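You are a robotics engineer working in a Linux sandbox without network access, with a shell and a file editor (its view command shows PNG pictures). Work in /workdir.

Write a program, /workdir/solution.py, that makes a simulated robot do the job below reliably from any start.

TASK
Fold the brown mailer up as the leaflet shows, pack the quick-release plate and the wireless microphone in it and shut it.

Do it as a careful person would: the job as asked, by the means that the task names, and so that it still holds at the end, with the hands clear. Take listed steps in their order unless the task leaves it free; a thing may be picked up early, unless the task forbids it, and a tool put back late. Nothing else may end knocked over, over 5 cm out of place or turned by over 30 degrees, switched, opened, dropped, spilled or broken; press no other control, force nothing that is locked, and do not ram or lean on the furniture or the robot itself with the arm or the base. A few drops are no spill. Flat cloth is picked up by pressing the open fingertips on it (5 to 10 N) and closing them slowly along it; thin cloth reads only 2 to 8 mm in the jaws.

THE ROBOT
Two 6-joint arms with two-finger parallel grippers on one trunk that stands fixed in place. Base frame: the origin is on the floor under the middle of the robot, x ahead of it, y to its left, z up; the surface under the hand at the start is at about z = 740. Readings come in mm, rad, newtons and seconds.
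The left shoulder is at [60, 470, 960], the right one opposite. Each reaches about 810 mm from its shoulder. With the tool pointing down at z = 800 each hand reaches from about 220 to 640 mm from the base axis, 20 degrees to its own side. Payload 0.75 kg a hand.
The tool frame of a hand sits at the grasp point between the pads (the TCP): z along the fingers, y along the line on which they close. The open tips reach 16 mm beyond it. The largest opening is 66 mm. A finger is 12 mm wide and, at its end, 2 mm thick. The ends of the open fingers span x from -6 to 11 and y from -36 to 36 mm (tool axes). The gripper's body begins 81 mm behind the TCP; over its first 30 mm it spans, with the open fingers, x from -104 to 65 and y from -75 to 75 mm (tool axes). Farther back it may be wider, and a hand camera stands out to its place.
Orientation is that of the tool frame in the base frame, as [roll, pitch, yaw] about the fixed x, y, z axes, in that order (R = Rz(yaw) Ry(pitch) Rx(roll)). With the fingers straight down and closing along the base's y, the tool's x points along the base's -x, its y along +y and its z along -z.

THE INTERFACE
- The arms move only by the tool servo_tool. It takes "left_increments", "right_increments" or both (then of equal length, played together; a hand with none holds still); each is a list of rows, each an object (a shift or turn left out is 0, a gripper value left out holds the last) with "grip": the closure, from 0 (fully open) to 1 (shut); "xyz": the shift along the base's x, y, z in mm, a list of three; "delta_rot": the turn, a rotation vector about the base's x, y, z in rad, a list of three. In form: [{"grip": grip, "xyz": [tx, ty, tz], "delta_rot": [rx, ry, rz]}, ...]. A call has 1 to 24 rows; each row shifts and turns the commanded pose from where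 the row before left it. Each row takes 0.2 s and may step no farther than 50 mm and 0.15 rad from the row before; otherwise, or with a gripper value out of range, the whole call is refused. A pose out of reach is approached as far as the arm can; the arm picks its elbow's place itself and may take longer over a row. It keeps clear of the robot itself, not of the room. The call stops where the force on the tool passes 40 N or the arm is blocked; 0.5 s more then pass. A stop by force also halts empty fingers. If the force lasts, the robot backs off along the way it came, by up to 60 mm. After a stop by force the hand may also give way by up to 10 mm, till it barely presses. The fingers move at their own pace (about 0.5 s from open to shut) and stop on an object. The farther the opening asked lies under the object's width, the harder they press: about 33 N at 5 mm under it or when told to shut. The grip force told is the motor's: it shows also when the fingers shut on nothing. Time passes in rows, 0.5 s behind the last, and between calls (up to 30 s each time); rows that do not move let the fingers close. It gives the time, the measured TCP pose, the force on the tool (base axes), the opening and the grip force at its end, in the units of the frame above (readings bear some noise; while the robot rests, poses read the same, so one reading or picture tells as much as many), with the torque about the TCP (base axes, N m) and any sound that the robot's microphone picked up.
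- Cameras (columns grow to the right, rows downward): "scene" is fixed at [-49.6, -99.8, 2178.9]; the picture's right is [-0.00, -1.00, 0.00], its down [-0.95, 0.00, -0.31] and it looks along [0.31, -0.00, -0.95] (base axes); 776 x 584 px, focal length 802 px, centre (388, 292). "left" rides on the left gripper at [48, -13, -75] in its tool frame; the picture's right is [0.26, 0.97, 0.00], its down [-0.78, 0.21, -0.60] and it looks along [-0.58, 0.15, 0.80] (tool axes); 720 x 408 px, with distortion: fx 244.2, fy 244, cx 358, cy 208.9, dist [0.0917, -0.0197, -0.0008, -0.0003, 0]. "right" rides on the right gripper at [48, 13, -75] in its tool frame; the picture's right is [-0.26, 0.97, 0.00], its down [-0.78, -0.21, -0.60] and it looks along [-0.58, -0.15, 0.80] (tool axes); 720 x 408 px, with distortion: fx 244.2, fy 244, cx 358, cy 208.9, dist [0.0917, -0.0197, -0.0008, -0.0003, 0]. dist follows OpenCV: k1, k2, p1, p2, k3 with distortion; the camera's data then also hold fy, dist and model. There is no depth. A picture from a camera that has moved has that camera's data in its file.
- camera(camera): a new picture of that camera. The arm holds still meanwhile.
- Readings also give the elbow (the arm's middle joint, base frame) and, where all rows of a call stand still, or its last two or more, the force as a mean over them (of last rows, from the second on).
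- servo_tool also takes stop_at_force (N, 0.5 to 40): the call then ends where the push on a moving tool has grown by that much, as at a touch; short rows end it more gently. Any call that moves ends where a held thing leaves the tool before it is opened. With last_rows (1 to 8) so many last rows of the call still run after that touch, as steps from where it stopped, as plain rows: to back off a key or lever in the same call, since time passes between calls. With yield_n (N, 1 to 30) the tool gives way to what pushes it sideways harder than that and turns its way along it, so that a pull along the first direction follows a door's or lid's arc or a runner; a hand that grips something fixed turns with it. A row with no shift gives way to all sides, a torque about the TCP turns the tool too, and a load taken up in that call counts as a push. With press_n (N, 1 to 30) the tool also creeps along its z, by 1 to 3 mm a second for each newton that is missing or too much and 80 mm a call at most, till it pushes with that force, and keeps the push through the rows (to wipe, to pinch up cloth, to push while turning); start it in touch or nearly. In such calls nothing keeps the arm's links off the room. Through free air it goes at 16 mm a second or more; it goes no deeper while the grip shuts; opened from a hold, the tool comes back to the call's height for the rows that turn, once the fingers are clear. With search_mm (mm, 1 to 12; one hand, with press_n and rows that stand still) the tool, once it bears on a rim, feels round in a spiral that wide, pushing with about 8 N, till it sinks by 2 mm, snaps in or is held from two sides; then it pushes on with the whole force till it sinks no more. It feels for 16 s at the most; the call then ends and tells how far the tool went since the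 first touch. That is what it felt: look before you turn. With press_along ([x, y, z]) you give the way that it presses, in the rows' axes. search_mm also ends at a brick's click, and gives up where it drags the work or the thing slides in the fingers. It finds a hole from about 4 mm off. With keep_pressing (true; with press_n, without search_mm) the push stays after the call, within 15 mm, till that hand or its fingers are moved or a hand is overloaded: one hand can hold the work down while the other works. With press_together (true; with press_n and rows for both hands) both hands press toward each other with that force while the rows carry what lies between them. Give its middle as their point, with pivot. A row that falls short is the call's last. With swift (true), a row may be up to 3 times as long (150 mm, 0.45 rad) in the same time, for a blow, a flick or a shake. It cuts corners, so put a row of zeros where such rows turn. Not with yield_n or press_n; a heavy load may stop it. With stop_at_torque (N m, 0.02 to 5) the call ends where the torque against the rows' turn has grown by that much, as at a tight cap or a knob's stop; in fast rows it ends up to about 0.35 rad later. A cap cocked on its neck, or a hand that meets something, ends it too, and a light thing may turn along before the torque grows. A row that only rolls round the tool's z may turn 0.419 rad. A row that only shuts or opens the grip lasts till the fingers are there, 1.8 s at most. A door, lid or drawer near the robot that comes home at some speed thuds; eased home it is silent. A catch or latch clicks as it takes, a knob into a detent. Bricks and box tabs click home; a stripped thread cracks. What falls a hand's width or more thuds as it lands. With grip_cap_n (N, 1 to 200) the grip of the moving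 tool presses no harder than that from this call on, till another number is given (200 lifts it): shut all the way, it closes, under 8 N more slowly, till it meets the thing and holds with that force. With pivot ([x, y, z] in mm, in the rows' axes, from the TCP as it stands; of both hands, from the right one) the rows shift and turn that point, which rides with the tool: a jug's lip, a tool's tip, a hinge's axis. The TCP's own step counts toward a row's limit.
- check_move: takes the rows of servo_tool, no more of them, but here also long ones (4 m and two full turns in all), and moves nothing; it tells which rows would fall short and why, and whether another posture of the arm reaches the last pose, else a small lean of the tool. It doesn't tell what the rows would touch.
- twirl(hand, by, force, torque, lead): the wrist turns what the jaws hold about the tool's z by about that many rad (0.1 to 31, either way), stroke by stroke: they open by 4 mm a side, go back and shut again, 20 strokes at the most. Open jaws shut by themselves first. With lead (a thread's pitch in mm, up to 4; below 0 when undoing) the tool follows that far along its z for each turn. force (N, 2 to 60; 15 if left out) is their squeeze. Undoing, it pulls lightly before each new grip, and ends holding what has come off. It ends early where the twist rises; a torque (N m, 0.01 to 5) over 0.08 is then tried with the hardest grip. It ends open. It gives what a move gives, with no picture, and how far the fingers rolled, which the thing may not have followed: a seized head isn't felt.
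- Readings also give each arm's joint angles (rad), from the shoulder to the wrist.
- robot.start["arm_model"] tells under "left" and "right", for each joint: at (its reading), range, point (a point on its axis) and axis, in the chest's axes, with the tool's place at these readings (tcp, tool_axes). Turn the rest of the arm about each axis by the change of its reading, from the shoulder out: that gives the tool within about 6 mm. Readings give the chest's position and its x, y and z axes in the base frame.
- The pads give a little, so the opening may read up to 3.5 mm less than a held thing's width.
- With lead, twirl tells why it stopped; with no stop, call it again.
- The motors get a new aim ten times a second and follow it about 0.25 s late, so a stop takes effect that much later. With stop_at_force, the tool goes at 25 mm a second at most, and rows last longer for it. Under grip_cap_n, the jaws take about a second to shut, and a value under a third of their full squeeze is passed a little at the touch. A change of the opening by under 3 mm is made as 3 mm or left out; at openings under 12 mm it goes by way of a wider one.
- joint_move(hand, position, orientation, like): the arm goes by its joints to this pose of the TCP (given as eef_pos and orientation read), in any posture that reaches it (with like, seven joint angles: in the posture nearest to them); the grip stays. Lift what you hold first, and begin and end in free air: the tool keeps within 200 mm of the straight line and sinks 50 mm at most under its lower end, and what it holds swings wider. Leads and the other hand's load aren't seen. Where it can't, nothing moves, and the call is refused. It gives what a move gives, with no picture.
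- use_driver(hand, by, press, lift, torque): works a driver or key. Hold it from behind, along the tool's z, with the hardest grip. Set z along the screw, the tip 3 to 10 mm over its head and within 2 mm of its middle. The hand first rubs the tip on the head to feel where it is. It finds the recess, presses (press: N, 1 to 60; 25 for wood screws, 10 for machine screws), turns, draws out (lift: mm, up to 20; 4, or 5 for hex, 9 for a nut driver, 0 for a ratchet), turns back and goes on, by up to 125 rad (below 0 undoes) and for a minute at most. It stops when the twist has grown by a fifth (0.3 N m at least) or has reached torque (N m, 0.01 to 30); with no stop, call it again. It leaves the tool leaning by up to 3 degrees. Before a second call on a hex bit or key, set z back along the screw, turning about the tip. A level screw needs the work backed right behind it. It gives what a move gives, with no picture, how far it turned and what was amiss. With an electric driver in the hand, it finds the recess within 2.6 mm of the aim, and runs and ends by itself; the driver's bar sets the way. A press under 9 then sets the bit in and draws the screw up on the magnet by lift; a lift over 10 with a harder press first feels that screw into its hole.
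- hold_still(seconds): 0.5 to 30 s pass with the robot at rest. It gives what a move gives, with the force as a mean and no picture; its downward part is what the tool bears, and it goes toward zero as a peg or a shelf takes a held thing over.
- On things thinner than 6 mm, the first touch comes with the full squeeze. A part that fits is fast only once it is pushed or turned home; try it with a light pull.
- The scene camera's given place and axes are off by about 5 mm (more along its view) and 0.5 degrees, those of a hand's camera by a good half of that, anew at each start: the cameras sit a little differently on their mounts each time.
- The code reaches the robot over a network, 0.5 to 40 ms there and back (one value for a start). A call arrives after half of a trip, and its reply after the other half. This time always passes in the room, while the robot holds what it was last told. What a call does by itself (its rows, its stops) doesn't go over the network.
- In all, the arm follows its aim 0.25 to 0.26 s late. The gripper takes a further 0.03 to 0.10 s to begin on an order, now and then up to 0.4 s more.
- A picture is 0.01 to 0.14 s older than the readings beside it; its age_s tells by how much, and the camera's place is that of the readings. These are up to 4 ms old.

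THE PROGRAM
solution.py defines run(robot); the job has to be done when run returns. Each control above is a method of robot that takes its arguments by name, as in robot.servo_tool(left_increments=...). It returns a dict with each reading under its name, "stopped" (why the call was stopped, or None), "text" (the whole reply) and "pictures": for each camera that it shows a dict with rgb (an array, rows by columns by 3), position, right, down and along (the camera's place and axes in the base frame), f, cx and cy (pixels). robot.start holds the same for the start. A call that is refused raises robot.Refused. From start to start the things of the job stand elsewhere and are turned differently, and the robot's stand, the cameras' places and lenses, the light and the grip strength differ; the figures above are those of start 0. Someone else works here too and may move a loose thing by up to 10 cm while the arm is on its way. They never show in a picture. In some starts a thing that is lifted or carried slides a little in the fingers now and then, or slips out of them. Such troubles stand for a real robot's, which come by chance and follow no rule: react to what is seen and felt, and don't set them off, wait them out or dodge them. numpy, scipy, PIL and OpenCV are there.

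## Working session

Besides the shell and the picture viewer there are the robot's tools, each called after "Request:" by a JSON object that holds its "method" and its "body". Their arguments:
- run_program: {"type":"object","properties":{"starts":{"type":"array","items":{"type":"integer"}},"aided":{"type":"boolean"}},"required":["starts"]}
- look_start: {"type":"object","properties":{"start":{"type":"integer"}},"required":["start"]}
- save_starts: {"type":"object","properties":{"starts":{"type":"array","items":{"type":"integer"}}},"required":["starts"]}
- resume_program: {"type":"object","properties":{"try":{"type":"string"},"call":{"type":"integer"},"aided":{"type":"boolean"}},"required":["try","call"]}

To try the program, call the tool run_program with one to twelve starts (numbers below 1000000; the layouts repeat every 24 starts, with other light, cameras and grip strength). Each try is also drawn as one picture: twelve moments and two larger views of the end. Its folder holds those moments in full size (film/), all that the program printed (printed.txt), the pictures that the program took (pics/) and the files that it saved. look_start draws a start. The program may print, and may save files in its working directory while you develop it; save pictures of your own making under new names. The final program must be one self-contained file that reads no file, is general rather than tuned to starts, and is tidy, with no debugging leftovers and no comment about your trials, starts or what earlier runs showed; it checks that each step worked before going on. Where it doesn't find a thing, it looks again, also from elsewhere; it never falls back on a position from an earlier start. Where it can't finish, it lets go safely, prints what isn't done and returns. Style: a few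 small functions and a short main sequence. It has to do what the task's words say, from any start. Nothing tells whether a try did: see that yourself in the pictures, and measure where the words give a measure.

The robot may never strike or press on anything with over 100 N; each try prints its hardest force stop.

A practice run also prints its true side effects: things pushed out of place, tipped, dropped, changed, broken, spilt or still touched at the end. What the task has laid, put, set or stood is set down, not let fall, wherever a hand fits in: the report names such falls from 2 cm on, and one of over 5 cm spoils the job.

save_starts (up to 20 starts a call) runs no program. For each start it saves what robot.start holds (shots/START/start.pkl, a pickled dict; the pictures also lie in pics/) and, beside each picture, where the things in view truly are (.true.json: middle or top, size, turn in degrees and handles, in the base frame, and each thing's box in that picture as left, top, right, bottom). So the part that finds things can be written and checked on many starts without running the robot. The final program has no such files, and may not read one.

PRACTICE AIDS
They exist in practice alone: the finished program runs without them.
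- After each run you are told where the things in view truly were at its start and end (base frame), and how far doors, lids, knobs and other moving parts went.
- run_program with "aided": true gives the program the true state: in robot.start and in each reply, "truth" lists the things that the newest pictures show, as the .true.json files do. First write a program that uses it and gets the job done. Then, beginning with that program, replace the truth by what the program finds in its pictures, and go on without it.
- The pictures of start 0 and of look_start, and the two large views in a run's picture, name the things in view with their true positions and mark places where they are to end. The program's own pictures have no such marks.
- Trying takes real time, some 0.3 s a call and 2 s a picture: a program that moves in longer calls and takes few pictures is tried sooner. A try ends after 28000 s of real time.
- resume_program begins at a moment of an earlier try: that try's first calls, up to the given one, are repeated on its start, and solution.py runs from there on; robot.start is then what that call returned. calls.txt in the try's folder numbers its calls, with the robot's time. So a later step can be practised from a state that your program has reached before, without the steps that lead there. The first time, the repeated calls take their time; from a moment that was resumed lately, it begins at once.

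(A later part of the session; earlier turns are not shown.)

```bash
cd /workdir && for s in 68 61 51 58 49 55; do echo "=== 072 $s"; sed -n '/# lockR/,/# packL/p' runs/072_start$s/log.txt | cut -c1-200 | head -60; done
```

```text
=== 072 68
# lockR call 399 t 641.2
    . 402 hold_floor l[-2,0,2] 
    . 405 raise_side r[-1,-4,-2] 
    . 407 raise_side r[-2,1,-2] 
    . 408 free_floor l[0,-1,-2] 
    . 412 clamp_ears l[-3,-1,1] 
    . 413 clamp_ears l[-2,-1,-2] 
  variant right 81 24
    . 415 roll_over r[-2,4,3] [397.0, -3.0, 741.0] -88.0  F87 lfe92 lbe87 lw1 lt1 rfe90 rbe90 ro90 rt7 ri34
    . 417 roll_over r[-1,5,4] [397.0, -3.0, 741.0] -88.0  F87 lfe92 lbe87 lw1 lt1 rfe90 rbe90 ro90 rt10 ri38
    . 419 roll_over r[-1,4,4] [397.0, -3.0, 741.0] -88.0  F87 lfe93 lbe88 lw1 lt1 rfe91 rbe90 ro90 rt9 ri36
    . 421 roll_over r[-1,4,5] [397.0, -3.0, 741.0] -88.0  F87 lfe93 lbe88 lw1 lt1 rfe91 rbe90 ro90 rt9 ri35
  tip z 81.4 aim 76.6
    . 423 roll_over r[-2,10,1] [397.0, -3.0, 741.0] -88.0  F87 lfe93 lbe88 lw1 lt1 rfe95 rbe92 ro91 rt32 ri44
    . 425 roll_over r[-12,17,-4] [396.0, -3.0, 741.0] -88.0  F87 lfe93 lbe88 lw1 lt1 rfe90 rbe90 ro90 rt57 ri43
    . 427 roll_over r[-11,13,-4] [396.0, -3.0, 741.0] -88.0  F87 lfe93 lbe88 lw1 lt1 rfe90 rbe90 ro90 rt65 ri43
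    . 429 roll_over r[-7,7,-3]w41.6 [396.0, -3.0, 741.0] -88.0  F87 lfe93 lbe88 lw1 lt1 rfe90 rbe90 ro90 rt74 ri51
    . 431 roll_over r[-3,3,-3] [396.0, -3.0, 741.0] -88.0  F87 B84 lfe93 lbe88 lw1 lt1 rfe90 rbe90 ro90 rt79 ri63
    . 433 roll_over r[-1,4,-1] [396.0, -3.0, 741.0] -88.0  F87 B84 lfe93 lbe88 lw1 lt1 rfe90 rbe90 ro90 rt84 ri66
    . 435 roll_over r[0,3,1] [396.0, -3.0, 741.0] -88.0  F87 B84 lfe93 lbe88 lw1 lt1 rfe90 rbe89 ro89 rt86 ri71
    . 436 seat_tabs r[0,3,2]w8.6 
    . 437 seat_tabs r[-3,2,-1]w9.6 
    . 438 seat_tabs r[-4,1,-4]w8.2 
    . 439 seat_tabs r[3,1,1] 
   ! 440  click, click
    . 440 seat_tabs r[-1,2,-4] 
    . 441 free_ears l[-2,0,-5] 
  look 0.15 4.4s at (282 -311 -78.9) tilt26 err [148.4 -63.3 -2.1] F88 B88 lfe86 lbe75(81) lw-1(3) rfe90 rbe90 ro90(53) rt87(80) ri92(102)
  look 0.09 11.9s at (276 -249 -99.2) tilt90 err [154.5 -117.1 19.4] F91(83) B90 L0(4) lfe86 lbe75 lw-0(4) lo0(-8) li23 rfe90(97) rbe90 ro90(46) rt84(80) ri95(103)
FAIL lockR the mailer is not to be seen
F91 B90 lfe86 lbe75 li23 rfe90 rbe90 ro90 rt84 ri95
=== 072 61
# lockR call 343 t 551.3
    . 346 hold_floor l[-2,0,2] 
    . 349 raise_side r[-1,-3,-2] 
    . 351 raise_side r[0,0,-1] 
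    . 352 free_floor l[0,0,-1] 
    . 356 clamp_ears l[-1,-2,2] 
    . 357 clamp_ears l[-1,0,-1]w6.5 
  variant right 79 26
    . 359 roll_over r[-2,4,4] [379.0, 3.0, 741.0] -91.0  B86 lfe89 lbe87 lw1 lt1 rfe90 rbe90 ro90 rt7 ri40
    . 361 roll_over r[-1,6,5] [379.0, 3.0, 741.0] -91.0  B86 lfe89 lbe87 lw1 lt1 rfe90 rbe90 ro90 rt10 ri46
    . 363 roll_over r[-1,7,5] [378.0, 3.0, 741.0] -91.0  B86 lfe90 lbe88 lw1 lt1 rfe90 rbe90 ro90 rt10 ri47
    . 365 roll_over r[0,7,5] [379.0, 3.0, 741.0] -91.0  B86 lfe90 lbe88 lw1 lt1 rfe89 rbe89 ro88 rt13 ri59
  tip z 78.4 aim 73.7
    . 367 roll_over r[-1,8,2] [379.0, 3.0, 741.0] -91.0  B86 lfe90 lbe88 lw1 lt1 rfe90 rbe90 ro90 rt18 ri60
    . 369 roll_over r[-11,16,-4] [378.0, 4.0, 741.0] -92.0  B86 lfe90 lbe88 lw1 lt1 rfe90 rbe90 ro90 rt37 ri67
    . 371 roll_over r[-10,12,-4] [378.0, 4.0, 741.0] -92.0  B86 lfe90 lbe88 lw1 lt1 rfe90 rbe90 ro90 rt42 ri68
    . 373 roll_over r[-7,5,-6] [378.0, 4.0, 741.0] -92.0  F84 lfe90 lbe88 lw1 lt1 rfe89 rbe89 ro86 rt44 ri83
    . 375 roll_over r[-3,1,-5] [378.0, 4.0, 741.0] -92.0  F84 lfe90 lbe88 lw1 lt1 rfe89 rbe89 ro89 rt42 ri98
    . 377 roll_over r[-1,1,-3] [378.0, 4.0, 741.0] -92.0  F84 B86 lfe90 lbe88 lw1 lt1 rfe89 rbe89 ro88 rt40 ri109
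    . 379 roll_over r[0,1,0]w31.3 [378.0, 4.0, 741.0] -92.0  F84 B86 lfe90 lbe88 lw1 lt1 rfe90 rbe90 ro90 rt39 ri116
    . 380 seat_tabs r[2,1,0]w8.4 
    . 381 seat_tabs r[1,1,1]w9.2 
    . 382 seat_tabs r[-1,1,-3]w8.1 
    . 383 seat_tabs r[1,1,0] 
    . 384 seat_tabs r[1,3,0] 
   ! 385 stopped in row 7 (right hand): the force on the tool passed its limit  
    . 385 seat_tabs r[0,0,0]w35.9 
  SNAG roll_first_side stopped in row 7 (right hand): the force on the tool passed its limit at 40 N (the reading
    . 386 withdraw l[5,-3,8] 
    . 388 withdraw r[3,7,11] 
  look 0.43 2.1s at (381 7 -91.5)  err [0.4 -0.0 -0.0] L-0(-6) T-0(-9) lfe86 lbe83 lw1(6) lt1 li22 rfe87 rbe84 rw0(7) ro47(50) rt32(0) ri69(37)
    . 403 hold_floor l[-1,0,2] 
    . 406 raise_side r[-2,-1,-2] 
    . 408 raise_side r[-3,1,-4] 
    . 409 free_floor l[1,-1,3] 
    . 413 clamp_ears l[-1,0,1] 
    . 414 clamp_ears l[-2,0,-3]w5.9 
  variant right 79 26
    . 416 roll_over r[-1,3,1] [381.0, 7.0, 741.0] -92.0  B90 lfe92 lbe88 lw1 lt1 rfe87 rbe87 ro46 rt32 ri69
    . 418 roll_over r[-2,6,0] [381.0, 7.0, 741.0] -92.0  B90 lfe92 lbe89 lw1 lt1 rfe87 rbe86 ro46 rt32 ri70
    . 420 roll_over r[-3,3,0] [381.0, 7.0, 741.0] -92.0  B90 lfe92 lbe89 lw1 lt1 rfe87 rbe84 ro12 rt31 ri70
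  tip z 78.9 aim 79.0
    . 422 roll_over r[-8,7,-6] [379.0, 7.0, 741.0] -93.0  B90 lfe93 lbe89 lw1 lt1 rfe87 rbe84 ro6 rt32 ri78
    . 424 roll_over r[-12,15,-8] [377.0, 8.0, 741.0] -94.0  B90 lfe94 lbe89 lw1 lt1 rfe87 rbe84 ro7 rt35 ri85
    . 426 roll_over r[-11,10,-8] [377.0, 8.0, 741.0] -94.0  B90 lfe94 lbe89 lw1 lt1 rfe87 rbe84 ro11 rt35 ri83
    . 428 roll_over r[-6,3,-7]w41.3 [377.0, 8.0, 741.0] -94.0  B90 lfe94 lbe89 lw1 lt1 rfe87 rbe84 ro12 rt35 ri84
    . 430 roll_over r[-3,-1,-7] [377.0, 8.0, 741.0] -94.0  F88 lfe94 lbe89 lw1 lt1 rfe87 rbe84 ro12 rt37 ri90
    . 432 roll_over r[-1,1,-3]w35.1 [378.0, 8.0, 741.0] -94.0  F88 lfe94 lbe89 lw1 lt1 rfe87 rbe85 ro7 rt38 ri96
    . 434 roll_over r[0,2,0] [378.0, 8.0, 741.0] -94.0  F88 B90 lfe94 lbe89 lw1 lt1 rfe87 rbe87 ro3 rt40 ri101
    . 435 seat_tabs r[3,-1,1]w2.2 
  SNAG roll_first_side the side has not rolled over
    . 436 withdraw l[0,2,-2] 
    . 438 withdraw r[-2,1,2] 
  look 0.46 3.0s at (371 6 -97.1)  err [0.7 0.3 0.1] F72 B64 T-0(-11) lfe86 lbe83 lw1 lt1 li22(28) rfe87 rbe83 ro17 rt32(0) ri68(43)
    . 453 hold_floor l[-1,1,2] 
    . 456 raise_side r[-1,-2,-3] 
    . 458 raise_side r[-2,2,-5] 
    . 459 free_floor l[-1,-3,2] 
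    . 463 clamp_ears l[-1,0,1] 
    . 464 clamp_ears l[-2,1,-3]w5.9 
=== 072 51
# lockR call 360 t 582.5
    . 363 hold_floor l[-4,0,2] 
    . 366 raise_side r[-1,-4,-2] 
    . 368 raise_side r[-1,1,-2] 
    . 369 free_floor l[-1,-1,0] 
    . 373 clamp_ears l[-3,-1,2] 
    . 374 clamp_ears l[-2,-1,-3]w5.3 
  variant right 81 24
    . 376 roll_over r[-2,4,4] [404.0, -9.0, 741.0] -91.0  F88 lfe92 lbe91 lt1 rfe90 rbe90 ro90 rt7 ri38
    . 378 roll_over r[-1,8,6] [404.0, -9.0, 741.0] -91.0  F88 lfe92 lbe91 lt1 rfe90 rbe90 ro90 rt10 ri44
    . 380 roll_over r[-2,6,6] [404.0, -9.0, 741.0] -91.0  F88 lfe93 lbe92 lt1 rfe90 rbe90 ro90 rt9 ri42
    . 382 roll_over r[-1,6,7] [404.0, -9.0, 741.0] -91.0  F88 lfe93 lbe92 lt1 rfe90 rbe90 ro90 rt9 ri43
    . 384 roll_over r[-1,8,6] [404.0, -9.0, 741.0] -91.0  F88 lfe93 lbe92 lt1 rfe90 rbe90 ro90 rt11 ri48
  tip z 80.1 aim 74.1
    . 386 roll_over r[-2,8,0] [403.0, -8.0, 741.0] -92.0  F88 lfe93 lbe93 lt1 rfe90 rbe90 ro90 rt26 ri51
    . 388 roll_over r[-11,15,-4] [403.0, -8.0, 741.0] -92.0  B88 lfe94 lbe93 lt1 rfe90 rbe90 ro90 rt49 ri50
    . 390 roll_over r[-11,11,-5] [403.0, -8.0, 741.0] -92.0  B88 lfe94 lbe93 lt1 rfe90 rbe90 ro90 rt58 ri50
    . 392 roll_over r[-8,6,-5] [403.0, -8.0, 741.0] -92.0  B88 lfe94 lbe93 lt1 rfe89 rbe89 ro88 rt76 ri49
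    . 394 roll_over r[-5,1,-4]w37.2 [403.0, -8.0, 741.0] -92.0  F88 lfe94 lbe93 lt1 rfe89 rbe89 ro87 rt84 ri54
    . 396 roll_over r[-3,1,-3] [403.0, -8.0, 741.0] -92.0  F88 B88 lfe94 lbe93 lt1 rfe89 rbe89 ro89 rt97 ri52
    . 398 roll_over r[1,2,1]w31.9 [403.0, -8.0, 741.0] -92.0  F88 B88 lfe94 lbe93 lt1 rfe90 rbe90 ro89 rt98 ri55
    . 399 seat_tabs r[2,3,5]w8.7 
   ! 400  click, click
    . 400 seat_tabs r[3,3,12]w8.7 
    . 401 seat_tabs r[2,3,9]w8.4 
    . 402 seat_tabs r[1,0,1] 
    . 403 free_ears l[-1,1,-1]w6.8 
  look 0.55 2.8s at (402 -6 -92.9)  err [0.3 1.0 -0.2] F89 B88 L-1 lfe87 lbe86 lt1 li22 rfe90 rbe90 ro90 rt80 ri99
# lockL call 416 t 667.2
    . 419 roll_second_side r[-1,-3,-4] 
    . 420 pinch r[-2,-4,-7]w8.4 
    . 421 roll_second_side r[-2,-3,-5]w8.4 
    . 424 raise_side l[-1,1,-2] 
    . 426 raise_side l[-2,-3,-3] 
  variant left 79 26
    . 428 roll_over l[-3,-6,3] [404.0, -8.0, 741.0] -93.0  F89 L-1 lfe90 lbe90 lo90 lt9 li42 rfe90 ro90 rt81 ri100
    . 430 roll_over l[-1,-6,5] [404.0, -8.0, 741.0] -93.0  F89 L-1 lfe90 lbe90 lo90 lt11 li47 rfe90 ro90 rt81 ri100
    . 432 roll_over l[-1,-6,7] [404.0, -8.0, 741.0] -93.0  F89 B88 lfe90 lbe90 lo89 lt12 li46 rfe90 ro90 rt81 ri100
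    . 434 roll_over l[-1,-5,4] [404.0, -8.0, 741.0] -93.0  F89 B88 lfe89 lbe89 lo82 lt15 li75 rfe90 ro90 rt81 ri100
  tip z 76.2 aim 72.3
    . 436 roll_over l[-6,-11,1] [404.0, -8.0, 741.0] -93.0  F89 B88 lfe90 lbe90 lo90 lt12 li73 rfe90 ro90 rt81 ri100
    . 438 roll_over l[-15,-15,-7] [403.0, -8.0, 741.0] -93.0  F89 B88 lfe90 lbe90 lo90 lt12 li101 rfe90 ro90 rt81 ri100
    . 440 roll_over l[-14,-10,-7] [403.0, -8.0, 741.0] -93.0  F89 B88 lfe90 lbe90 lo90 lt12 li105 rfe90 ro90 rt81 ri100
    . 442 roll_over l[-8,-3,-6] [403.0, -8.0, 741.0] -93.0  F89 B88 lfe89 lbe89 lo86 lt11 li118 rfe90 ro90 rt81 ri100
    . 444 roll_over l[-4,0,-5] [403.0, -8.0, 741.0] -93.0  F89 B88 lfe89 lbe89 lo88 lt11 li129 rfe90 ro90 rt81 ri100
    . 446 roll_over l[-2,0,-3]w32.7 [403.0, -8.0, 741.0] -93.0  F89 B88 lfe90 lbe90 lo90 lt10 li138 rfe90 ro90 rt81 ri100
    . 448 roll_over l[0,-1,1] [403.0, -8.0, 741.0] -93.0  F89 B88 lfe90 lbe90 lo90 lt12 li140 rfe90 ro90 rt81 ri100
    . 449 seat_tabs l[1,1,0]w8.7 
    . 450 seat_tabs l[1,1,0]w9.1 
    . 451 seat_tabs l[0,2,-3]w8.4 
    . 452 seat_tabs l[0,0,-1] 
    . 453 seat_tabs l[-1,0,1] 
   ! 454 stopped in row 7 (left hand): the force on the tool passed its limit a 
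    . 454 seat_tabs l[0,0,0]w38.4 
  SNAG roll_second_side stopped in row 7 (left hand): the force on the tool passed its limit at 40 N (the readings
    . 455 withdraw l[1,-6,10] 
    . 457 withdraw r[4,6,10] 
  look 0.47 2.7s at (405 -9 -93.4)  err [0.4 1.5 -0.3] F89 B89 L-1 lfe87 lbe86 lo42 lt31(0) li77(28) rfe90 ro90 rt81 ri99
    . 472 roll_second_side r[-2,-1,-3] 
    . 473 pinch r[-2,-2,-5]w8.4 
=== 072 58
# lockR call 439 t 669.9
    . 442 hold_floor l[-1,2,2] 
    . 445 raise_side r[1,-4,-1] 
    . 447 raise_side r[-1,1,-1] 
    . 448 free_floor l[0,-1,0] 
    . 452 clamp_ears l[-2,-1,2] 
    . 453 clamp_ears l[-2,-1,-2]w6.2 
  variant right None 22
    . 455 roll_over r[-3,5,3] [397.0, -2.0, 741.0] -89.0  F86 lfe92 lbe87 lt1 rfe90 rbe90 ro90 rt8 ri42
    . 457 roll_over r[-2,7,5] [397.0, -2.0, 741.0] -89.0  F86 lfe92 lbe87 lt1 rfe90 rbe90 ro90 rt12 ri47
    . 459 roll_over r[-2,5,5] [397.0, -2.0, 741.0] -89.0  F86 lfe93 lbe88 lt1 rfe90 rbe90 ro90 rt11 ri47
  tip z 84.0 aim 79.0
    . 461 roll_over r[-3,8,2] [397.0, -2.0, 741.0] -89.0  F86 lfe93 lbe88 lt1 rfe92 rbe91 ro90 rt22 ri53
    . 463 roll_over r[-10,13,-3] [397.0, -2.0, 741.0] -89.0  F86 lfe93 lbe88 lt1 rfe91 rbe91 ro90 rt43 ri53
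    . 465 roll_over r[-10,11,-4] [397.0, -2.0, 741.0] -89.0  F86 lfe93 lbe88 lt1 rfe91 rbe91 ro90 rt55 ri53
    . 467 roll_over r[-7,5,-5]w41.6 [397.0, -2.0, 741.0] -89.0  F86 lfe93 lbe88 lt1 rfe90 rbe90 ro90 rt72 ri52
    . 469 roll_over r[-4,1,-4] [397.0, -2.0, 741.0] -89.0  F86 B84 lfe94 lbe88 lt1 rfe89 rbe89 ro88 rt86 ri52
    . 471 roll_over r[-2,0,-2] [397.0, -1.0, 741.0] -89.0  F86 B84 lfe95 lbe90 lt1 rfe89 rbe89 ro89 rt91 ri59
    . 473 roll_over r[0,1,0]w34.6 [397.0, -1.0, 741.0] -89.0  F86 B85 lfe95 lbe90 lt1 rfe89 rbe89 ro89 rt92 ri63
    . 474 seat_tabs r[1,3,2]w8.8 
    . 475 seat_tabs r[2,3,9]w8.8 
   ! 476  click, click
    . 476 seat_tabs r[1,2,6]w8.6 
    . 477 seat_tabs r[1,0,-1] 
    . 478 free_ears l[-2,1,-4] 
  look 0.45 2.6s at (397 1 -89.7)  err [-0.2 1.5 -0.3] F87 B87 L-1 lfe88 lbe84 lt1 li22 rfe90 ro90 rt79 ri100
# lockL call 491 t 757.3
    . 494 roll_second_side r[-3,0,-1] 
    . 495 pinch r[-2,-1,-4]w8.3 
    . 496 roll_second_side r[-2,-1,-2]w8.3 
    . 499 raise_side l[1,6,-2] 
    . 501 raise_side l[-1,-2,-1] 
  variant left 81 24
    . 503 roll_over l[-2,-5,3] [398.0, 0.0, 741.0] -90.0  F87 L-1 lfe90 lbe90 lo89 lt9 li43 rfe90 ro90 rt79 ri102
    . 505 roll_over l[-2,-7,4] [398.0, 0.0, 741.0] -90.0  F87 L-1 lfe90 lbe90 lo90 lt13 li46 rfe90 ro90 rt79 ri102
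    . 507 roll_over l[-2,-6,5] [398.0, 0.0, 741.0] -90.0  F87 B87 lfe89 lbe89 lo88 lt12 li48 rfe90 ro90 rt79 ri102
    . 509 roll_over l[-2,-7,7] [398.0, 0.0, 741.0] -90.0  F87 B87 lfe89 lbe89 lo86 lt13 li55 rfe90 ro90 rt79 ri102
    . 511 roll_over l[-2,-5,4] [398.0, 0.0, 741.0] -90.0  F87 B87 lfe89 lbe89 lo83 lt14 li69 rfe90 ro90 rt79 ri102
  tip z 78.3 aim 74.3
    . 513 roll_over l[-4,-11,2] [398.0, 0.0, 741.0] -90.0  F87 B87 lfe90 lbe90 lo90 lt13 li66 rfe90 ro90 rt79 ri102
    . 515 roll_over l[-12,-16,-4] [398.0, 0.0, 741.0] -90.0  F87 B87 lfe90 lbe90 lo90 lt14 li89 rfe90 ro90 rt79 ri102
    . 517 roll_over l[-12,-13,-5] [398.0, 0.0, 741.0] -90.0  F87 B87 lfe90 lbe90 lo90 lt13 li96 rfe90 ro90 rt79 ri102
    . 519 roll_over l[-7,-6,-5] [398.0, 0.0, 741.0] -90.0  F87 B87 lfe90 lbe90 lo90 lt11 li111 rfe90 ro90 rt79 ri102
    . 521 roll_over l[-4,-1,-4] [398.0, 0.0, 741.0] -90.0  F87 B87 lfe90 lbe90 lo90 lt11 li126 rfe90 ro90 rt79 ri102
    . 523 roll_over l[0,0,0]w32.8 [398.0, 0.0, 741.0] -90.0  F87 B87 lfe90 lbe90 lo90 lt10 li136 rfe90 ro90 rt79 ri102
    . 525 roll_over l[2,0,1] [398.0, 0.0, 741.0] -90.0  F87 B87 lfe90 lbe90 lo90 lt11 li140 rfe90 ro90 rt79 ri102
    . 526 seat_tabs l[4,1,1]w8.6 
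    . 527 seat_tabs l[5,2,10]w8.3 
    . 528 seat_tabs l[5,2,7]w8.3 
    . 529 seat_tabs l[2,-1,-1] 
    . 530 seat_tabs l[-1,-2,-1] 
    . 531 seat_tabs l[-1,-3,-1]w34.8 
    . 532 seat_tabs l[2,-1,2]w2.1 
  SNAG roll_second_side the side has not rolled over
    . 533 withdraw l[-1,-2,-1] 
    . 535 withdraw r[-1,1,-1] 
  look 0.43 2.4s at (392 2 -86.9)  err [0.2 1.3 -0.3] F88 B88 L-1 lfe87 lbe84(79) lo27 lt30(0) li76(27) rfe90 ro90 rt79 ri101(87)
    . 550 roll_second_side r[-3,0,-1] 
    . 551 pinch r[-3,-2,-4]w8.6 
    . 552 roll_second_side r[-3,-2,-2]w8.3 
=== 072 49
# lockR call 379 t 581.6
    . 382 hold_floor l[-1,1,3] 
    . 385 raise_side r[0,-4,-2] 
    . 387 raise_side r[-1,2,-1] 
    . 388 free_floor l[0,-2,0] 
    . 392 clamp_ears l[0,1,3] 
    . 393 clamp_ears l[-1,-1,-1]w6.3 
  variant right None 22
    . 395 roll_over r[-2,5,2] [388.0, 1.0, 741.0] -89.0  B85 lfe92 lbe89 lt1 rfe90 rbe90 ro90 rt8 ri40
    . 397 roll_over r[-2,7,4] [388.0, 1.0, 741.0] -89.0  B85 lfe92 lbe90 lt1 rfe90 rbe90 ro90 rt11 ri45
    . 399 roll_over r[-2,4,4] [388.0, 1.0, 741.0] -89.0  B85 lfe93 lbe90 lt1 rfe90 rbe90 ro90 rt10 ri44
  tip z 82.7 aim 79.0
    . 401 roll_over r[-4,11,1] [388.0, 1.0, 741.0] -89.0  B85 lfe93 lbe90 lt1 rfe93 rbe94 ro91 rt25 ri50
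    . 403 roll_over r[-10,16,-3] [388.0, 1.0, 741.0] -89.0  B85 lfe93 lbe90 lt1 rfe92 rbe93 ro91 rt42 ri52
    . 405 roll_over r[-11,13,-4] [388.0, 1.0, 741.0] -89.0  B85 lfe93 lbe90 lt1 rfe92 rbe92 ro90 rt54 ri52
    . 407 roll_over r[-8,6,-4]w41.2 [388.0, 1.0, 741.0] -89.0  F84 lfe93 lbe90 lt1 rfe90 rbe90 ro90 rt70 ri51
    . 409 roll_over r[-4,1,-4]w34.8 [388.0, 1.0, 741.0] -89.0  F84 lfe93 lbe90 lt1 rfe89 rbe89 ro89 rt86 ri51
    . 411 roll_over r[-2,2,-2] [388.0, 1.0, 741.0] -89.0  F85 B85 lfe93 lbe90 lt1 rfe89 rbe90 ro89 rt92 ri54
    . 413 roll_over r[2,2,1] [388.0, 2.0, 741.0] -89.0  F85 B85 lfe93 lbe91 lt1 rfe90 rbe90 ro90 rt92 ri61
    . 414 seat_tabs r[3,2,4]w8.4 
   ! 415  click, click
    . 415 seat_tabs r[1,2,2]w9.3 
    . 416 seat_tabs r[-2,1,-2]w8.2 
    . 417 seat_tabs r[2,0,0] 
    . 418 free_ears l[-2,1,-3] 
  look 0.50 2.9s at (388 3 -89.7)  err [0.4 1.1 -0.0] B87 L-1 lfe86 lbe84 lt1 li22(27) rfe90 ro90 rt80 ri100
# lockL call 431 t 659.9
    . 434 roll_second_side r[-3,0,-2] 
    . 435 pinch r[-2,0,-3]w8.6 
    . 436 roll_second_side r[-2,0,-1]w8.6 
    . 439 raise_side l[1,5,-1] 
    . 441 raise_side l[-1,-1,-1] 
  variant left 81 24
    . 443 roll_over l[-2,-4,2] [389.0, 2.0, 741.0] -90.0  F87 L-1 lfe90 lbe90 lo90 lt8 li39 rfe90 ro90 rt80 ri100
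    . 445 roll_over l[-1,-6,5] [389.0, 2.0, 741.0] -90.0  F87 L-1 lfe90 lbe90 lo90 lt12 li43 rfe90 ro90 rt80 ri100
    . 447 roll_over l[-3,-4,4] [389.0, 2.0, 741.0] -90.0  F87 B87 lfe90 lbe90 lo90 lt11 li42 rfe90 ro90 rt80 ri100
    . 449 roll_over l[-2,-5,5] [389.0, 2.0, 741.0] -90.0  F87 B87 lfe90 lbe90 lo90 lt11 li42 rfe90 ro90 rt80 ri100
    . 451 roll_over l[-2,-5,6] [389.0, 2.0, 741.0] -90.0  F87 B87 lfe90 lbe90 lo90 lt11 li42 rfe90 ro90 rt80 ri100
    . 453 roll_over l[-2,-5,7] [389.0, 2.0, 741.0] -90.0  F87 B87 lfe90 lbe90 lo90 lt11 li43 rfe90 ro90 rt80 ri100
  tip z 81.3 aim 74.8
    . 455 roll_over l[-3,-10,1] [389.0, 2.0, 741.0] -90.0  F87 B87 lfe90 lbe90 lo90 lt30 li46 rfe90 ro90 rt80 ri100
    . 457 roll_over l[-11,-16,-3] [388.0, 2.0, 741.0] -90.0  F87 B87 lfe90 lbe90 lo90 lt50 li47 rfe90 ro90 rt80 ri100
    . 459 roll_over l[-11,-12,-4] [388.0, 2.0, 741.0] -90.0  F87 B87 lfe90 lbe90 lo90 lt58 li47 rfe90 ro90 rt80 ri100
    . 461 roll_over l[-7,-6,-4]w41.2 [388.0, 2.0, 741.0] -90.0  F87 B87 lfe90 lbe90 lo90 lt75 li46 rfe90 ro90 rt80 ri100
    . 463 roll_over l[-3,-1,-4] [388.0, 2.0, 741.0] -90.0  F87 B87 lfe89 lbe89 lo88 lt89 li49 rfe90 ro90 rt80 ri100
    . 465 roll_over l[-1,-1,-1]w32.7 [388.0, 2.0, 741.0] -90.0  F87 B87 lfe90 lbe90 lo90 lt99 li48 rfe90 ro90 rt80 ri100
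    . 467 roll_over l[-1,-1,1] [388.0, 2.0, 741.0] -90.0  F87 B87 lfe90 lbe90 lo90 lt99 li54 rfe90 ro90 rt80 ri100
    . 468 seat_tabs l[2,0,4]w8.6 
    . 469 seat_tabs l[3,0,13]w8.6 
   ! 470  click, click
    . 470 seat_tabs l[2,0,8]w8.6 
    . 471 seat_tabs l[1,1,-1] 
    . 472 roll_second_side r[0,1,0] 
  look 0.49 2.9s at (388 2 -90.0)  err [0.4 0.3 -0.1] F89 B89 lfe90 lbe90 lo90 lt80 li100 rfe90 ro90 rt80 ri99(89)
# packL call 484 t 730.7
=== 072 55
# lockR call 343 t 546.2
    . 346 hold_floor l[-1,0,2] 
    . 349 raise_side r[-1,-3,-3] 
    . 351 raise_side r[-1,1,-1] 
    . 352 free_floor l[0,-1,0] 
    . 358 clamp_ears l[-1,-1,2] 
    . 359 clamp_ears l[-1,-1,-1] 
  variant right 81 24
    . 361 roll_over r[-2,3,3] [390.0, 4.0, 741.0] -92.0  B84 lfe90 lbe88 lt1 rfe90 rbe90 rw1 ro90 rt7 ri36
    . 363 roll_over r[-1,6,5] [390.0, 4.0, 741.0] -92.0  B84 lfe90 lbe88 lt1 rfe90 rbe90 rw1 ro90 rt10 ri40
    . 365 roll_over r[-2,4,4] [390.0, 4.0, 741.0] -92.0  B84 lfe91 lbe89 lt1 rfe92 rbe93 rw1 ro91 rt9 ri40
    . 367 roll_over r[-2,5,5] [390.0, 4.0, 741.0] -92.0  B84 lfe91 lbe89 lt1 rfe92 rbe93 rw1 ro91 rt10 ri39
    . 369 roll_over r[-1,4,5] [390.0, 4.0, 741.0] -92.0  B84 lfe91 lbe89 lt1 rfe92 rbe93 rw1 ro91 rt10 ri40
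  tip z 80.8 aim 76.1
    . 371 roll_over r[-3,7,2] [390.0, 4.0, 741.0] -92.0  B84 lfe92 lbe90 lt1 rfe105 rbe108 rw1 ro92 rt21 ri46
    . 373 roll_over r[-11,15,-3] [390.0, 4.0, 741.0] -92.0  B84 lfe92 lbe90 lt1 rfe98 rbe101 rw1 ro91 rt51 ri46
    . 375 roll_over r[-11,12,-4] [390.0, 4.0, 741.0] -92.0  B84 lfe92 lbe90 lt1 rfe96 rbe97 rw1 ro91 rt61 ri46
    . 377 roll_over r[-8,6,-3] [390.0, 4.0, 741.0] -92.0  B84 lfe92 lbe90 lt1 rfe90 rbe90 rw1 ro90 rt71 ri51
    . 379 roll_over r[-5,2,-2] [390.0, 4.0, 741.0] -92.0  F83 B84 lfe92 lbe90 lt1 rfe90 rbe90 ro90 rt79 ri59
    . 381 roll_over r[-2,3,1] [390.0, 4.0, 741.0] -92.0  F84 B84 lfe92 lbe90 lt1 rfe90 rbe90 ro90 rt83 ri63
    . 383 roll_over r[0,3,2] [390.0, 4.0, 741.0] -92.0  F84 B85 lfe92 lbe90 lt1 rfe90 rbe90 ro89 rt87 ri66
    . 384 seat_tabs r[1,2,2]w8.5 
    . 385 seat_tabs r[2,2,11]w8.7 
    . 386 seat_tabs r[1,2,7]w8.5 
    . 387 seat_tabs r[-1,-1,0] 
   ! 388  click, click
    . 388 seat_tabs r[-2,1,-1] 
    . 389 free_ears l[-1,2,-1] 
  look 0.45 2.1s at (391 5 -92.5)  err [-0.2 -0.2 -0.0] F87 B87 L-1 lfe86 lbe84 lt1 li22 rfe90 rbe90 rw1 ro90 rt86(80) ri94(99)
# lockL call 402 t 631.3
    . 405 roll_second_side r[-2,-2,-3] 
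    . 406 pinch r[-3,-1,-3]w8.2 
    . 407 roll_second_side r[-3,-1,-1]w8.2 
    . 410 raise_side l[-1,3,-2] 
    . 412 raise_side l[-1,-2,-2] 
  variant left 79 26
    . 414 roll_over l[-1,-4,2] [391.0, 2.0, 741.0] -93.0  F87 lfe90 lbe90 lo90 lt8 li37 rfe90 rbe90 ro90 rt86 ri95
    . 416 roll_over l[-1,-4,3] [391.0, 2.0, 741.0] -93.0  F87 lfe90 lbe90 lo90 lt11 li41 rfe90 rbe90 ro90 rt86 ri95
    . 418 roll_over l[-1,-4,4] [391.0, 2.0, 741.0] -93.0  F87 lfe90 lbe90 lo90 lt12 li38 rfe90 rbe90 ro90 rt86 ri95
    . 420 roll_over l[-1,-5,6] [391.0, 2.0, 741.0] -93.0  F87 lfe90 lbe90 lo90 lt13 li38 rfe90 rbe90 ro90 rt86 ri95
    . 422 roll_over l[0,-6,5] [391.0, 2.0, 741.0] -93.0  F87 lfe90 lbe90 lo90 lt15 li42 rfe90 rbe90 ro90 rt86 ri95
  tip z 78.5 aim 73.3
    . 424 roll_over l[-3,-8,2] [391.0, 2.0, 741.0] -93.0  F87 lfe90 lbe90 lo90 lt32 li42 rfe90 rbe90 ro90 rt86 ri95
    . 426 roll_over l[-14,-18,-5] [391.0, 2.0, 741.0] -93.0  F87 lfe90 lbe90 lo90 lt60 li44 rfe90 rbe90 ro90 rt86 ri95
    . 428 roll_over l[-12,-13,-4] [391.0, 2.0, 741.0] -93.0  F87 lfe90 lbe90 lo90 lt63 li43 rfe90 rbe90 ro90 rt86 ri95
    . 430 roll_over l[-7,-6,-5] [391.0, 2.0, 741.0] -93.0  F87 lfe89 lbe89 lo88 lt81 li43 rfe90 rbe90 ro90 rt86 ri95
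    . 432 roll_over l[-3,-2,-4]w33.7 [391.0, 2.0, 741.0] -93.0  F87 lfe89 lbe89 lo88 lt91 li48 rfe90 rbe90 ro90 rt86 ri95
    . 434 roll_over l[-1,-2,-2] [391.0, 2.0, 741.0] -93.0  F87 B87 lfe90 lbe90 lo89 lt98 li50 rfe90 rbe90 ro90 rt86 ri95
    . 436 roll_over l[-1,-3,1] [391.0, 2.0, 741.0] -93.0  F87 B87 lfe89 lbe89 lo89 lt98 li54 rfe90 rbe90 ro90 rt86 ri95
    . 437 seat_tabs l[3,-1,4]w8.5 
   ! 438  click, click
    . 438 seat_tabs l[3,-1,12]w8.7 
    . 439 seat_tabs l[3,-1,7]w8.5 
    . 440 seat_tabs l[1,0,0] 
    . 441 roll_second_side r[3,0,-1] 
  look 0.45 2.9s at (394 -0 -92.4)  err [0.3 -1.0 0.1] B89 L-1 lfe90 lbe90 lo90 lt80 li100(93) rfe90 rbe90 rw1 ro90 rt85(80) ri94(98)
# packL call 453 t 695.5
```

```bash
cd /workdir && ls runs/072_start68 runs/072_start68/film && ls runs/072_start68/pics | tail -40 && grep -n "" runs/072_start68/calls.txt | sed -n '432,452p' | cut -c1-220; cat src/c_things.py | sed -n 1,132p
```

```text
runs/072_start68:
back.pkl
calls.txt
earsL.pkl
earsR.pkl
film
film.png
front.pkl
inner.pkl
line.pkl
log.txt
parkL.pkl
parkR.pkl
pics
printed.txt
rec.pkl
solution.py
start.pkl
survey.pkl
touch.pkl

runs/072_start68/film:
00_0s.png
01_52s.png
02_124s.png
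03_178s.png
04_254s.png
05_364s.png
06_506s.png
07_611s.png
08_680s.png
09_686s.png
10_725s.png
11_764s.png
477_scene.json
477_scene.png
487_left.json
487_left.png
489_left.json
489_left.png
492_right.json
492_right.png
494_right.json
494_right.png
496_scene.json
496_scene.png
498_left.json
498_left.png
500_left.json
500_left.png
502_left.json
502_left.png
504_left.json
504_left.png
506_left.json
506_left.png
508_left.json
508_left.png
511_right.json
511_right.png
513_right.json
513_right.png
515_right.json
515_right.png
517_right.json
517_right.png
519_right.json
519_right.png
521_right.json
521_right.png
523_scene.json
523_scene.png
524_scene.json
524_scene.png
432:432 694.8 s servo_tool
433:433 696.4 s servo_tool
434:434 697.5 s servo_tool
435:435 700.5 s servo_tool
436:436 704.1 s servo_tool
437:437 706.2 s servo_tool
438:438 708.2 s servo_tool
439:439 711.1 s servo_tool
440:440 714.9 s joint_move
441:441 715.0 s camera
442:442 716.8 s joint_move
443:443 716.9 s camera
444:444 718.9 s joint_move
445:445 721.1 s joint_move
446:446 721.1 s camera
447:447 723.0 s joint_move
448:448 723.0 s camera
449:449 725.0 s joint_move
450:450 725.0 s camera
451:451 731.0 s joint_move
452:452 731.1 s camera


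# ---------------------------------------------------------------- things

Panel = namedtuple("Panel", "parent hinge axis outline")
Aim = namedtuple("Aim", "tip axes gap finger push", defaults=(0, 0, NONE))


def mirrored(half):
    return half + [(-u, v) for u, v in half[::-1] if u]


def slab(width, length):
    return {"base": Panel(None, NONE, X, mirrored([(width / 2, length / 2), (width / 2, -length / 2)]))}


def mailer_panels():
    """The flat blank, with u to the right and v toward the lid. Outlines run clockwise."""
    panels = slab(196.4, 123)
    panels["front"] = Panel("base", -61.5 * Y, -X, mirrored([(95, -61.5), (95, -124.3), (10, -124.3), (7, -117.2), (0, -114.3)]))
    panels["back"] = Panel("base", 61.5 * Y, X, mirrored([(95, 124.5), (95, 61.5)]))
    panels["lid"] = Panel("back", 124.5 * Y, X, mirrored([(87.3, 244.3), (87.3, 124.5)]))
    panels["tuck"] = Panel("lid", 244.3 * Y, X, mirrored([(61, 301.7), (69, 300), (75.5, 295.5), (79.8, 289), (81.3, 281), (81.3, 244.3)]))
    ear = [(95, 124), (128, 120), (151.5, 106), (151.5, 68), (148.5, 65.3), (95, 65.3)]
    wing = [(87.3, 237.3), (140.2, 219), (140.2, 176), (130, 161.5), (120.5, 150), (108.5, 137), (98, 130), (87.3, 127)]
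    inner = [(168, 59), (228, 55), (228, 45), (231, 43), (231, 23), (228, 21)]
    for side, out in (("left ", -1), ("right ", 1)):
        for name, parent, outline in (
                ("front ear", "front", [(u, -v) for u, v in ear[::-1]]), ("back ear", "back", ear), ("wing", "lid", wing),
                ("outer", "base", [(98.2, 63.5), (161.3, 63.5), (161.3, -63.5), (98.2, -63.5)]),
                ("top", side + "outer", [(161.3, 59), (168, 59), (168, -59), (161.3, -59)]),
                ("inner", side + "top", inner + [(u, -v) for u, v in inner[::-1]])):
            panels[side + name] = Panel(parent, out * outline[0][0] * X, -out * Y, [(out * u, v) for u, v in outline[::out]])
    return panels


def edge_samples(outline, spacing=6):
    """Points along an outline, each with the direction of its edge."""
    corners = np.c_[outline, np.zeros(len(outline))]
    for a, b in zip(corners, np.roll(corners, -1, axis=0)):
        length = np.linalg.norm(b - a)
        count = int(max(1, (length - 4) / spacing)) * (length > 7)
        for k in range(count):
            yield a + unit(b - a) * (2 + (length - 4) * (k + 0.5) / count), unit(b - a)


def card_contrast(step):
    return step @ [0.83, 0.67, -1.25]


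def blue_contrast(step):
    return step @ [-0.5, 0, 0.5]


def dark_contrast(step):
    return step @ [-0.2, -0.2, -0.2]


class Thing:
    """Flat panels hinged to each other, and where and how they are believed to lie.

    `contrast` tells how much a step in log colour, from outside to inside, looks like the thing's outline.
    `marks` are the outlines of patches on its top that look like its surroundings.
    """

    def __init__(self, name, panels, thickness, contrast, marks=()):
        self.name, self.panels, self.thickness, self.contrast = name, panels, thickness, contrast
        self.pose, self.misses = np.zeros(3), []
        self.folds = dict.fromkeys(panels, 0.0)
        samples = [(k, *sample) for k, panel in enumerate(panels.values()) for sample in edge_samples(panel.outline)]
        samples += [(0, point + Z * thickness / 2, -along) for mark in marks for point, along in edge_samples(mark)]
        self.owners, self.samples, self.tangents = map(np.array, zip(*samples))
        self.printed = self.samples[:, 2] > 0
        self.chart = np.full((640, 640), -1, np.int16)
        for k, panel in enumerate(panels.values()):
            cv2.fillPoly(self.chart, [np.int32(16 * (np.array(panel.outline) + 320))], k, shift=4)

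    def frames(self):
        """For each panel, the turn and the shift that take it from the flat to where it is."""
        frames = {None: (rotation(self.pose[2] * Z), np.r_[self.pose[:2], TABLE + self.thickness / 2])}
        for name, panel in self.panels.items():
            axes, origin = frames[panel.parent]
            folded = axes @ turn(panel.axis, self.folds[name])
            frames[name] = folded, origin + (axes - folded) @ panel.hinge
        return tuple(map(np.array, zip(*list(frames.values())[1:])))

    def points(self):
        axes, origins = self.frames()
        return np.einsum("nij,nj->ni", axes[self.owners], self.samples) + origins[self.owners]

    def first_hits(self, eye, points):
        """Which panel (or -1) the rays from the eye through the points meet first, and how far beyond the points."""
        axes, origins = self.frames()
        starts, rays = np.einsum("ki,kij->kj", eye - origins, axes)[:, None], unit(points - eye) @ axes
        depths = -starts[..., 2] / (rays[..., 2] + 1e-9)
        u, v, _ = np.clip(starts + depths[..., None] * rays + 320.5, 0, 639).astype(int).transpose(2, 0, 1)
        depths[(self.chart[v, u] != np.arange(len(axes))[:, None]) | (depths < 0)] = np.inf
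        nearest = depths.min(axis=0)
        return np.where(np.isinf(nearest), -1, depths.argmin(axis=0)), nearest - np.linalg.norm(points - eye, axis=1)

    def edges(self, eye):
        """The samples that lie on edges seen from the eye: their numbers, places and directions, and which are outline."""
        (axes, origins), points = self.frames(), self.points()
        normals = axes[self.owners, :, 2]
        tangents = np.einsum("nij,nj->ni", axes[self.owners], self.tangents)
        outward, rays = np.cross(normals, tangents), unit(points - eye)
        facing = np.sum(rays * normals, axis=1, keepdims=True)
        across = unit(np.cross(rays, tangents)) * np.sign(facing)
        rims = points + normals * (np.sign(np.sum(across * normals, axis=1)) * ~self.printed)[:, None] * self.thickness / 2
        behind, depth = self.first_hits(eye, rims + 2 * across)
        parallel, apart = (np.abs(np.sum(axes[behind, :, 2] * v, axis=1)) for v in (normals, points - origins[behind]))
        flush = (behind >= 0) & (parallel > 0.96) & (apart < 8)
        seen = (self.first_hits(eye, points - 2 * outward)[0] == self.owners) & (depth > -6) & ~flush & (np.abs(facing[:, 0]) > 0.1)
        seen |= self.printed
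        return np.flatnonzero(seen), rims[seen], tangents[seen], across[seen], ((behind < 0) | self.printed)[seen]

    def paths(self, hands, *aims, pose=None):
        """Turns aims for the right fingertips, in the thing's frame, into paths. The left hand mirrors them."""
        x, y, yaw = self.pose if pose is None else pose

        def reach(aim, side):
            frame = rotation(yaw * Z) * [-side, 1, 1]
            place = aim.tip - aim.axes @ [4, aim.finger * aim.gap / 2, 16]
            return Pose(frame @ place + [x, y, TABLE], frame @ aim.axes * [1, -side, 1], aim.gap, frame @ aim.push)
        return {hand: [reach(aim, SIDE[hand]) for aim in aims] for hand in HANDS if hand in hands}


def make_things():
    marks = [mirrored([(17, -14.5), (17, -19.5)]), mirrored([(16, 21), (16, 9)])]
    return (Thing("the mailer", mailer_panels(), 3, card_contrast),
            {"left": Thing("the quick-release plate", slab(50, 90), 17, blue_contrast),
             "right": Thing("the microphone", slab(46, 50), 18, dark_contrast, marks)})
```

```bash
cd /workdir && cat runs/072_start68/printed.txt | cut -c1-600 | head -20; python3 -c "
import cv2,glob,numpy as np
d='runs/072_start68/pics/'
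fs=sorted(glob.glob(d+'*.png'))
print([f.split('/')[-1] for f in fs][-32:])
a=cv2.imread(d+'487_left.png');b=cv2.imread(d+'489_left.png');c=cv2.imread(d+'492_right.png');e=cv2.imread(d+'494_right.png')
im=np.vstack([np.hstack([a,b]),np.hstack([c,e])]);cv2.imwrite('v/a.png',cv2.resize(im,None,fx=.85,fy=.85))
"
```

```text
FAIL lockR the mailer is not to be seen
['438_right.png', '440_scene.png', '457_scene.png', '459_scene.png', '461_scene.png', '463_scene.png', '465_scene.png', '467_scene.png', '469_scene.png', '471_scene.png', '473_scene.png', '475_scene.png', '477_scene.png', '487_left.png', '489_left.png', '492_right.png', '494_right.png', '496_scene.png', '498_left.png', '500_left.png', '502_left.png', '504_left.png', '506_left.png', '508_left.png', '511_right.png', '513_right.png', '515_right.png', '517_right.png', '519_right.png', '521_right.png', '523_scene.png', '524_scene.png']
```

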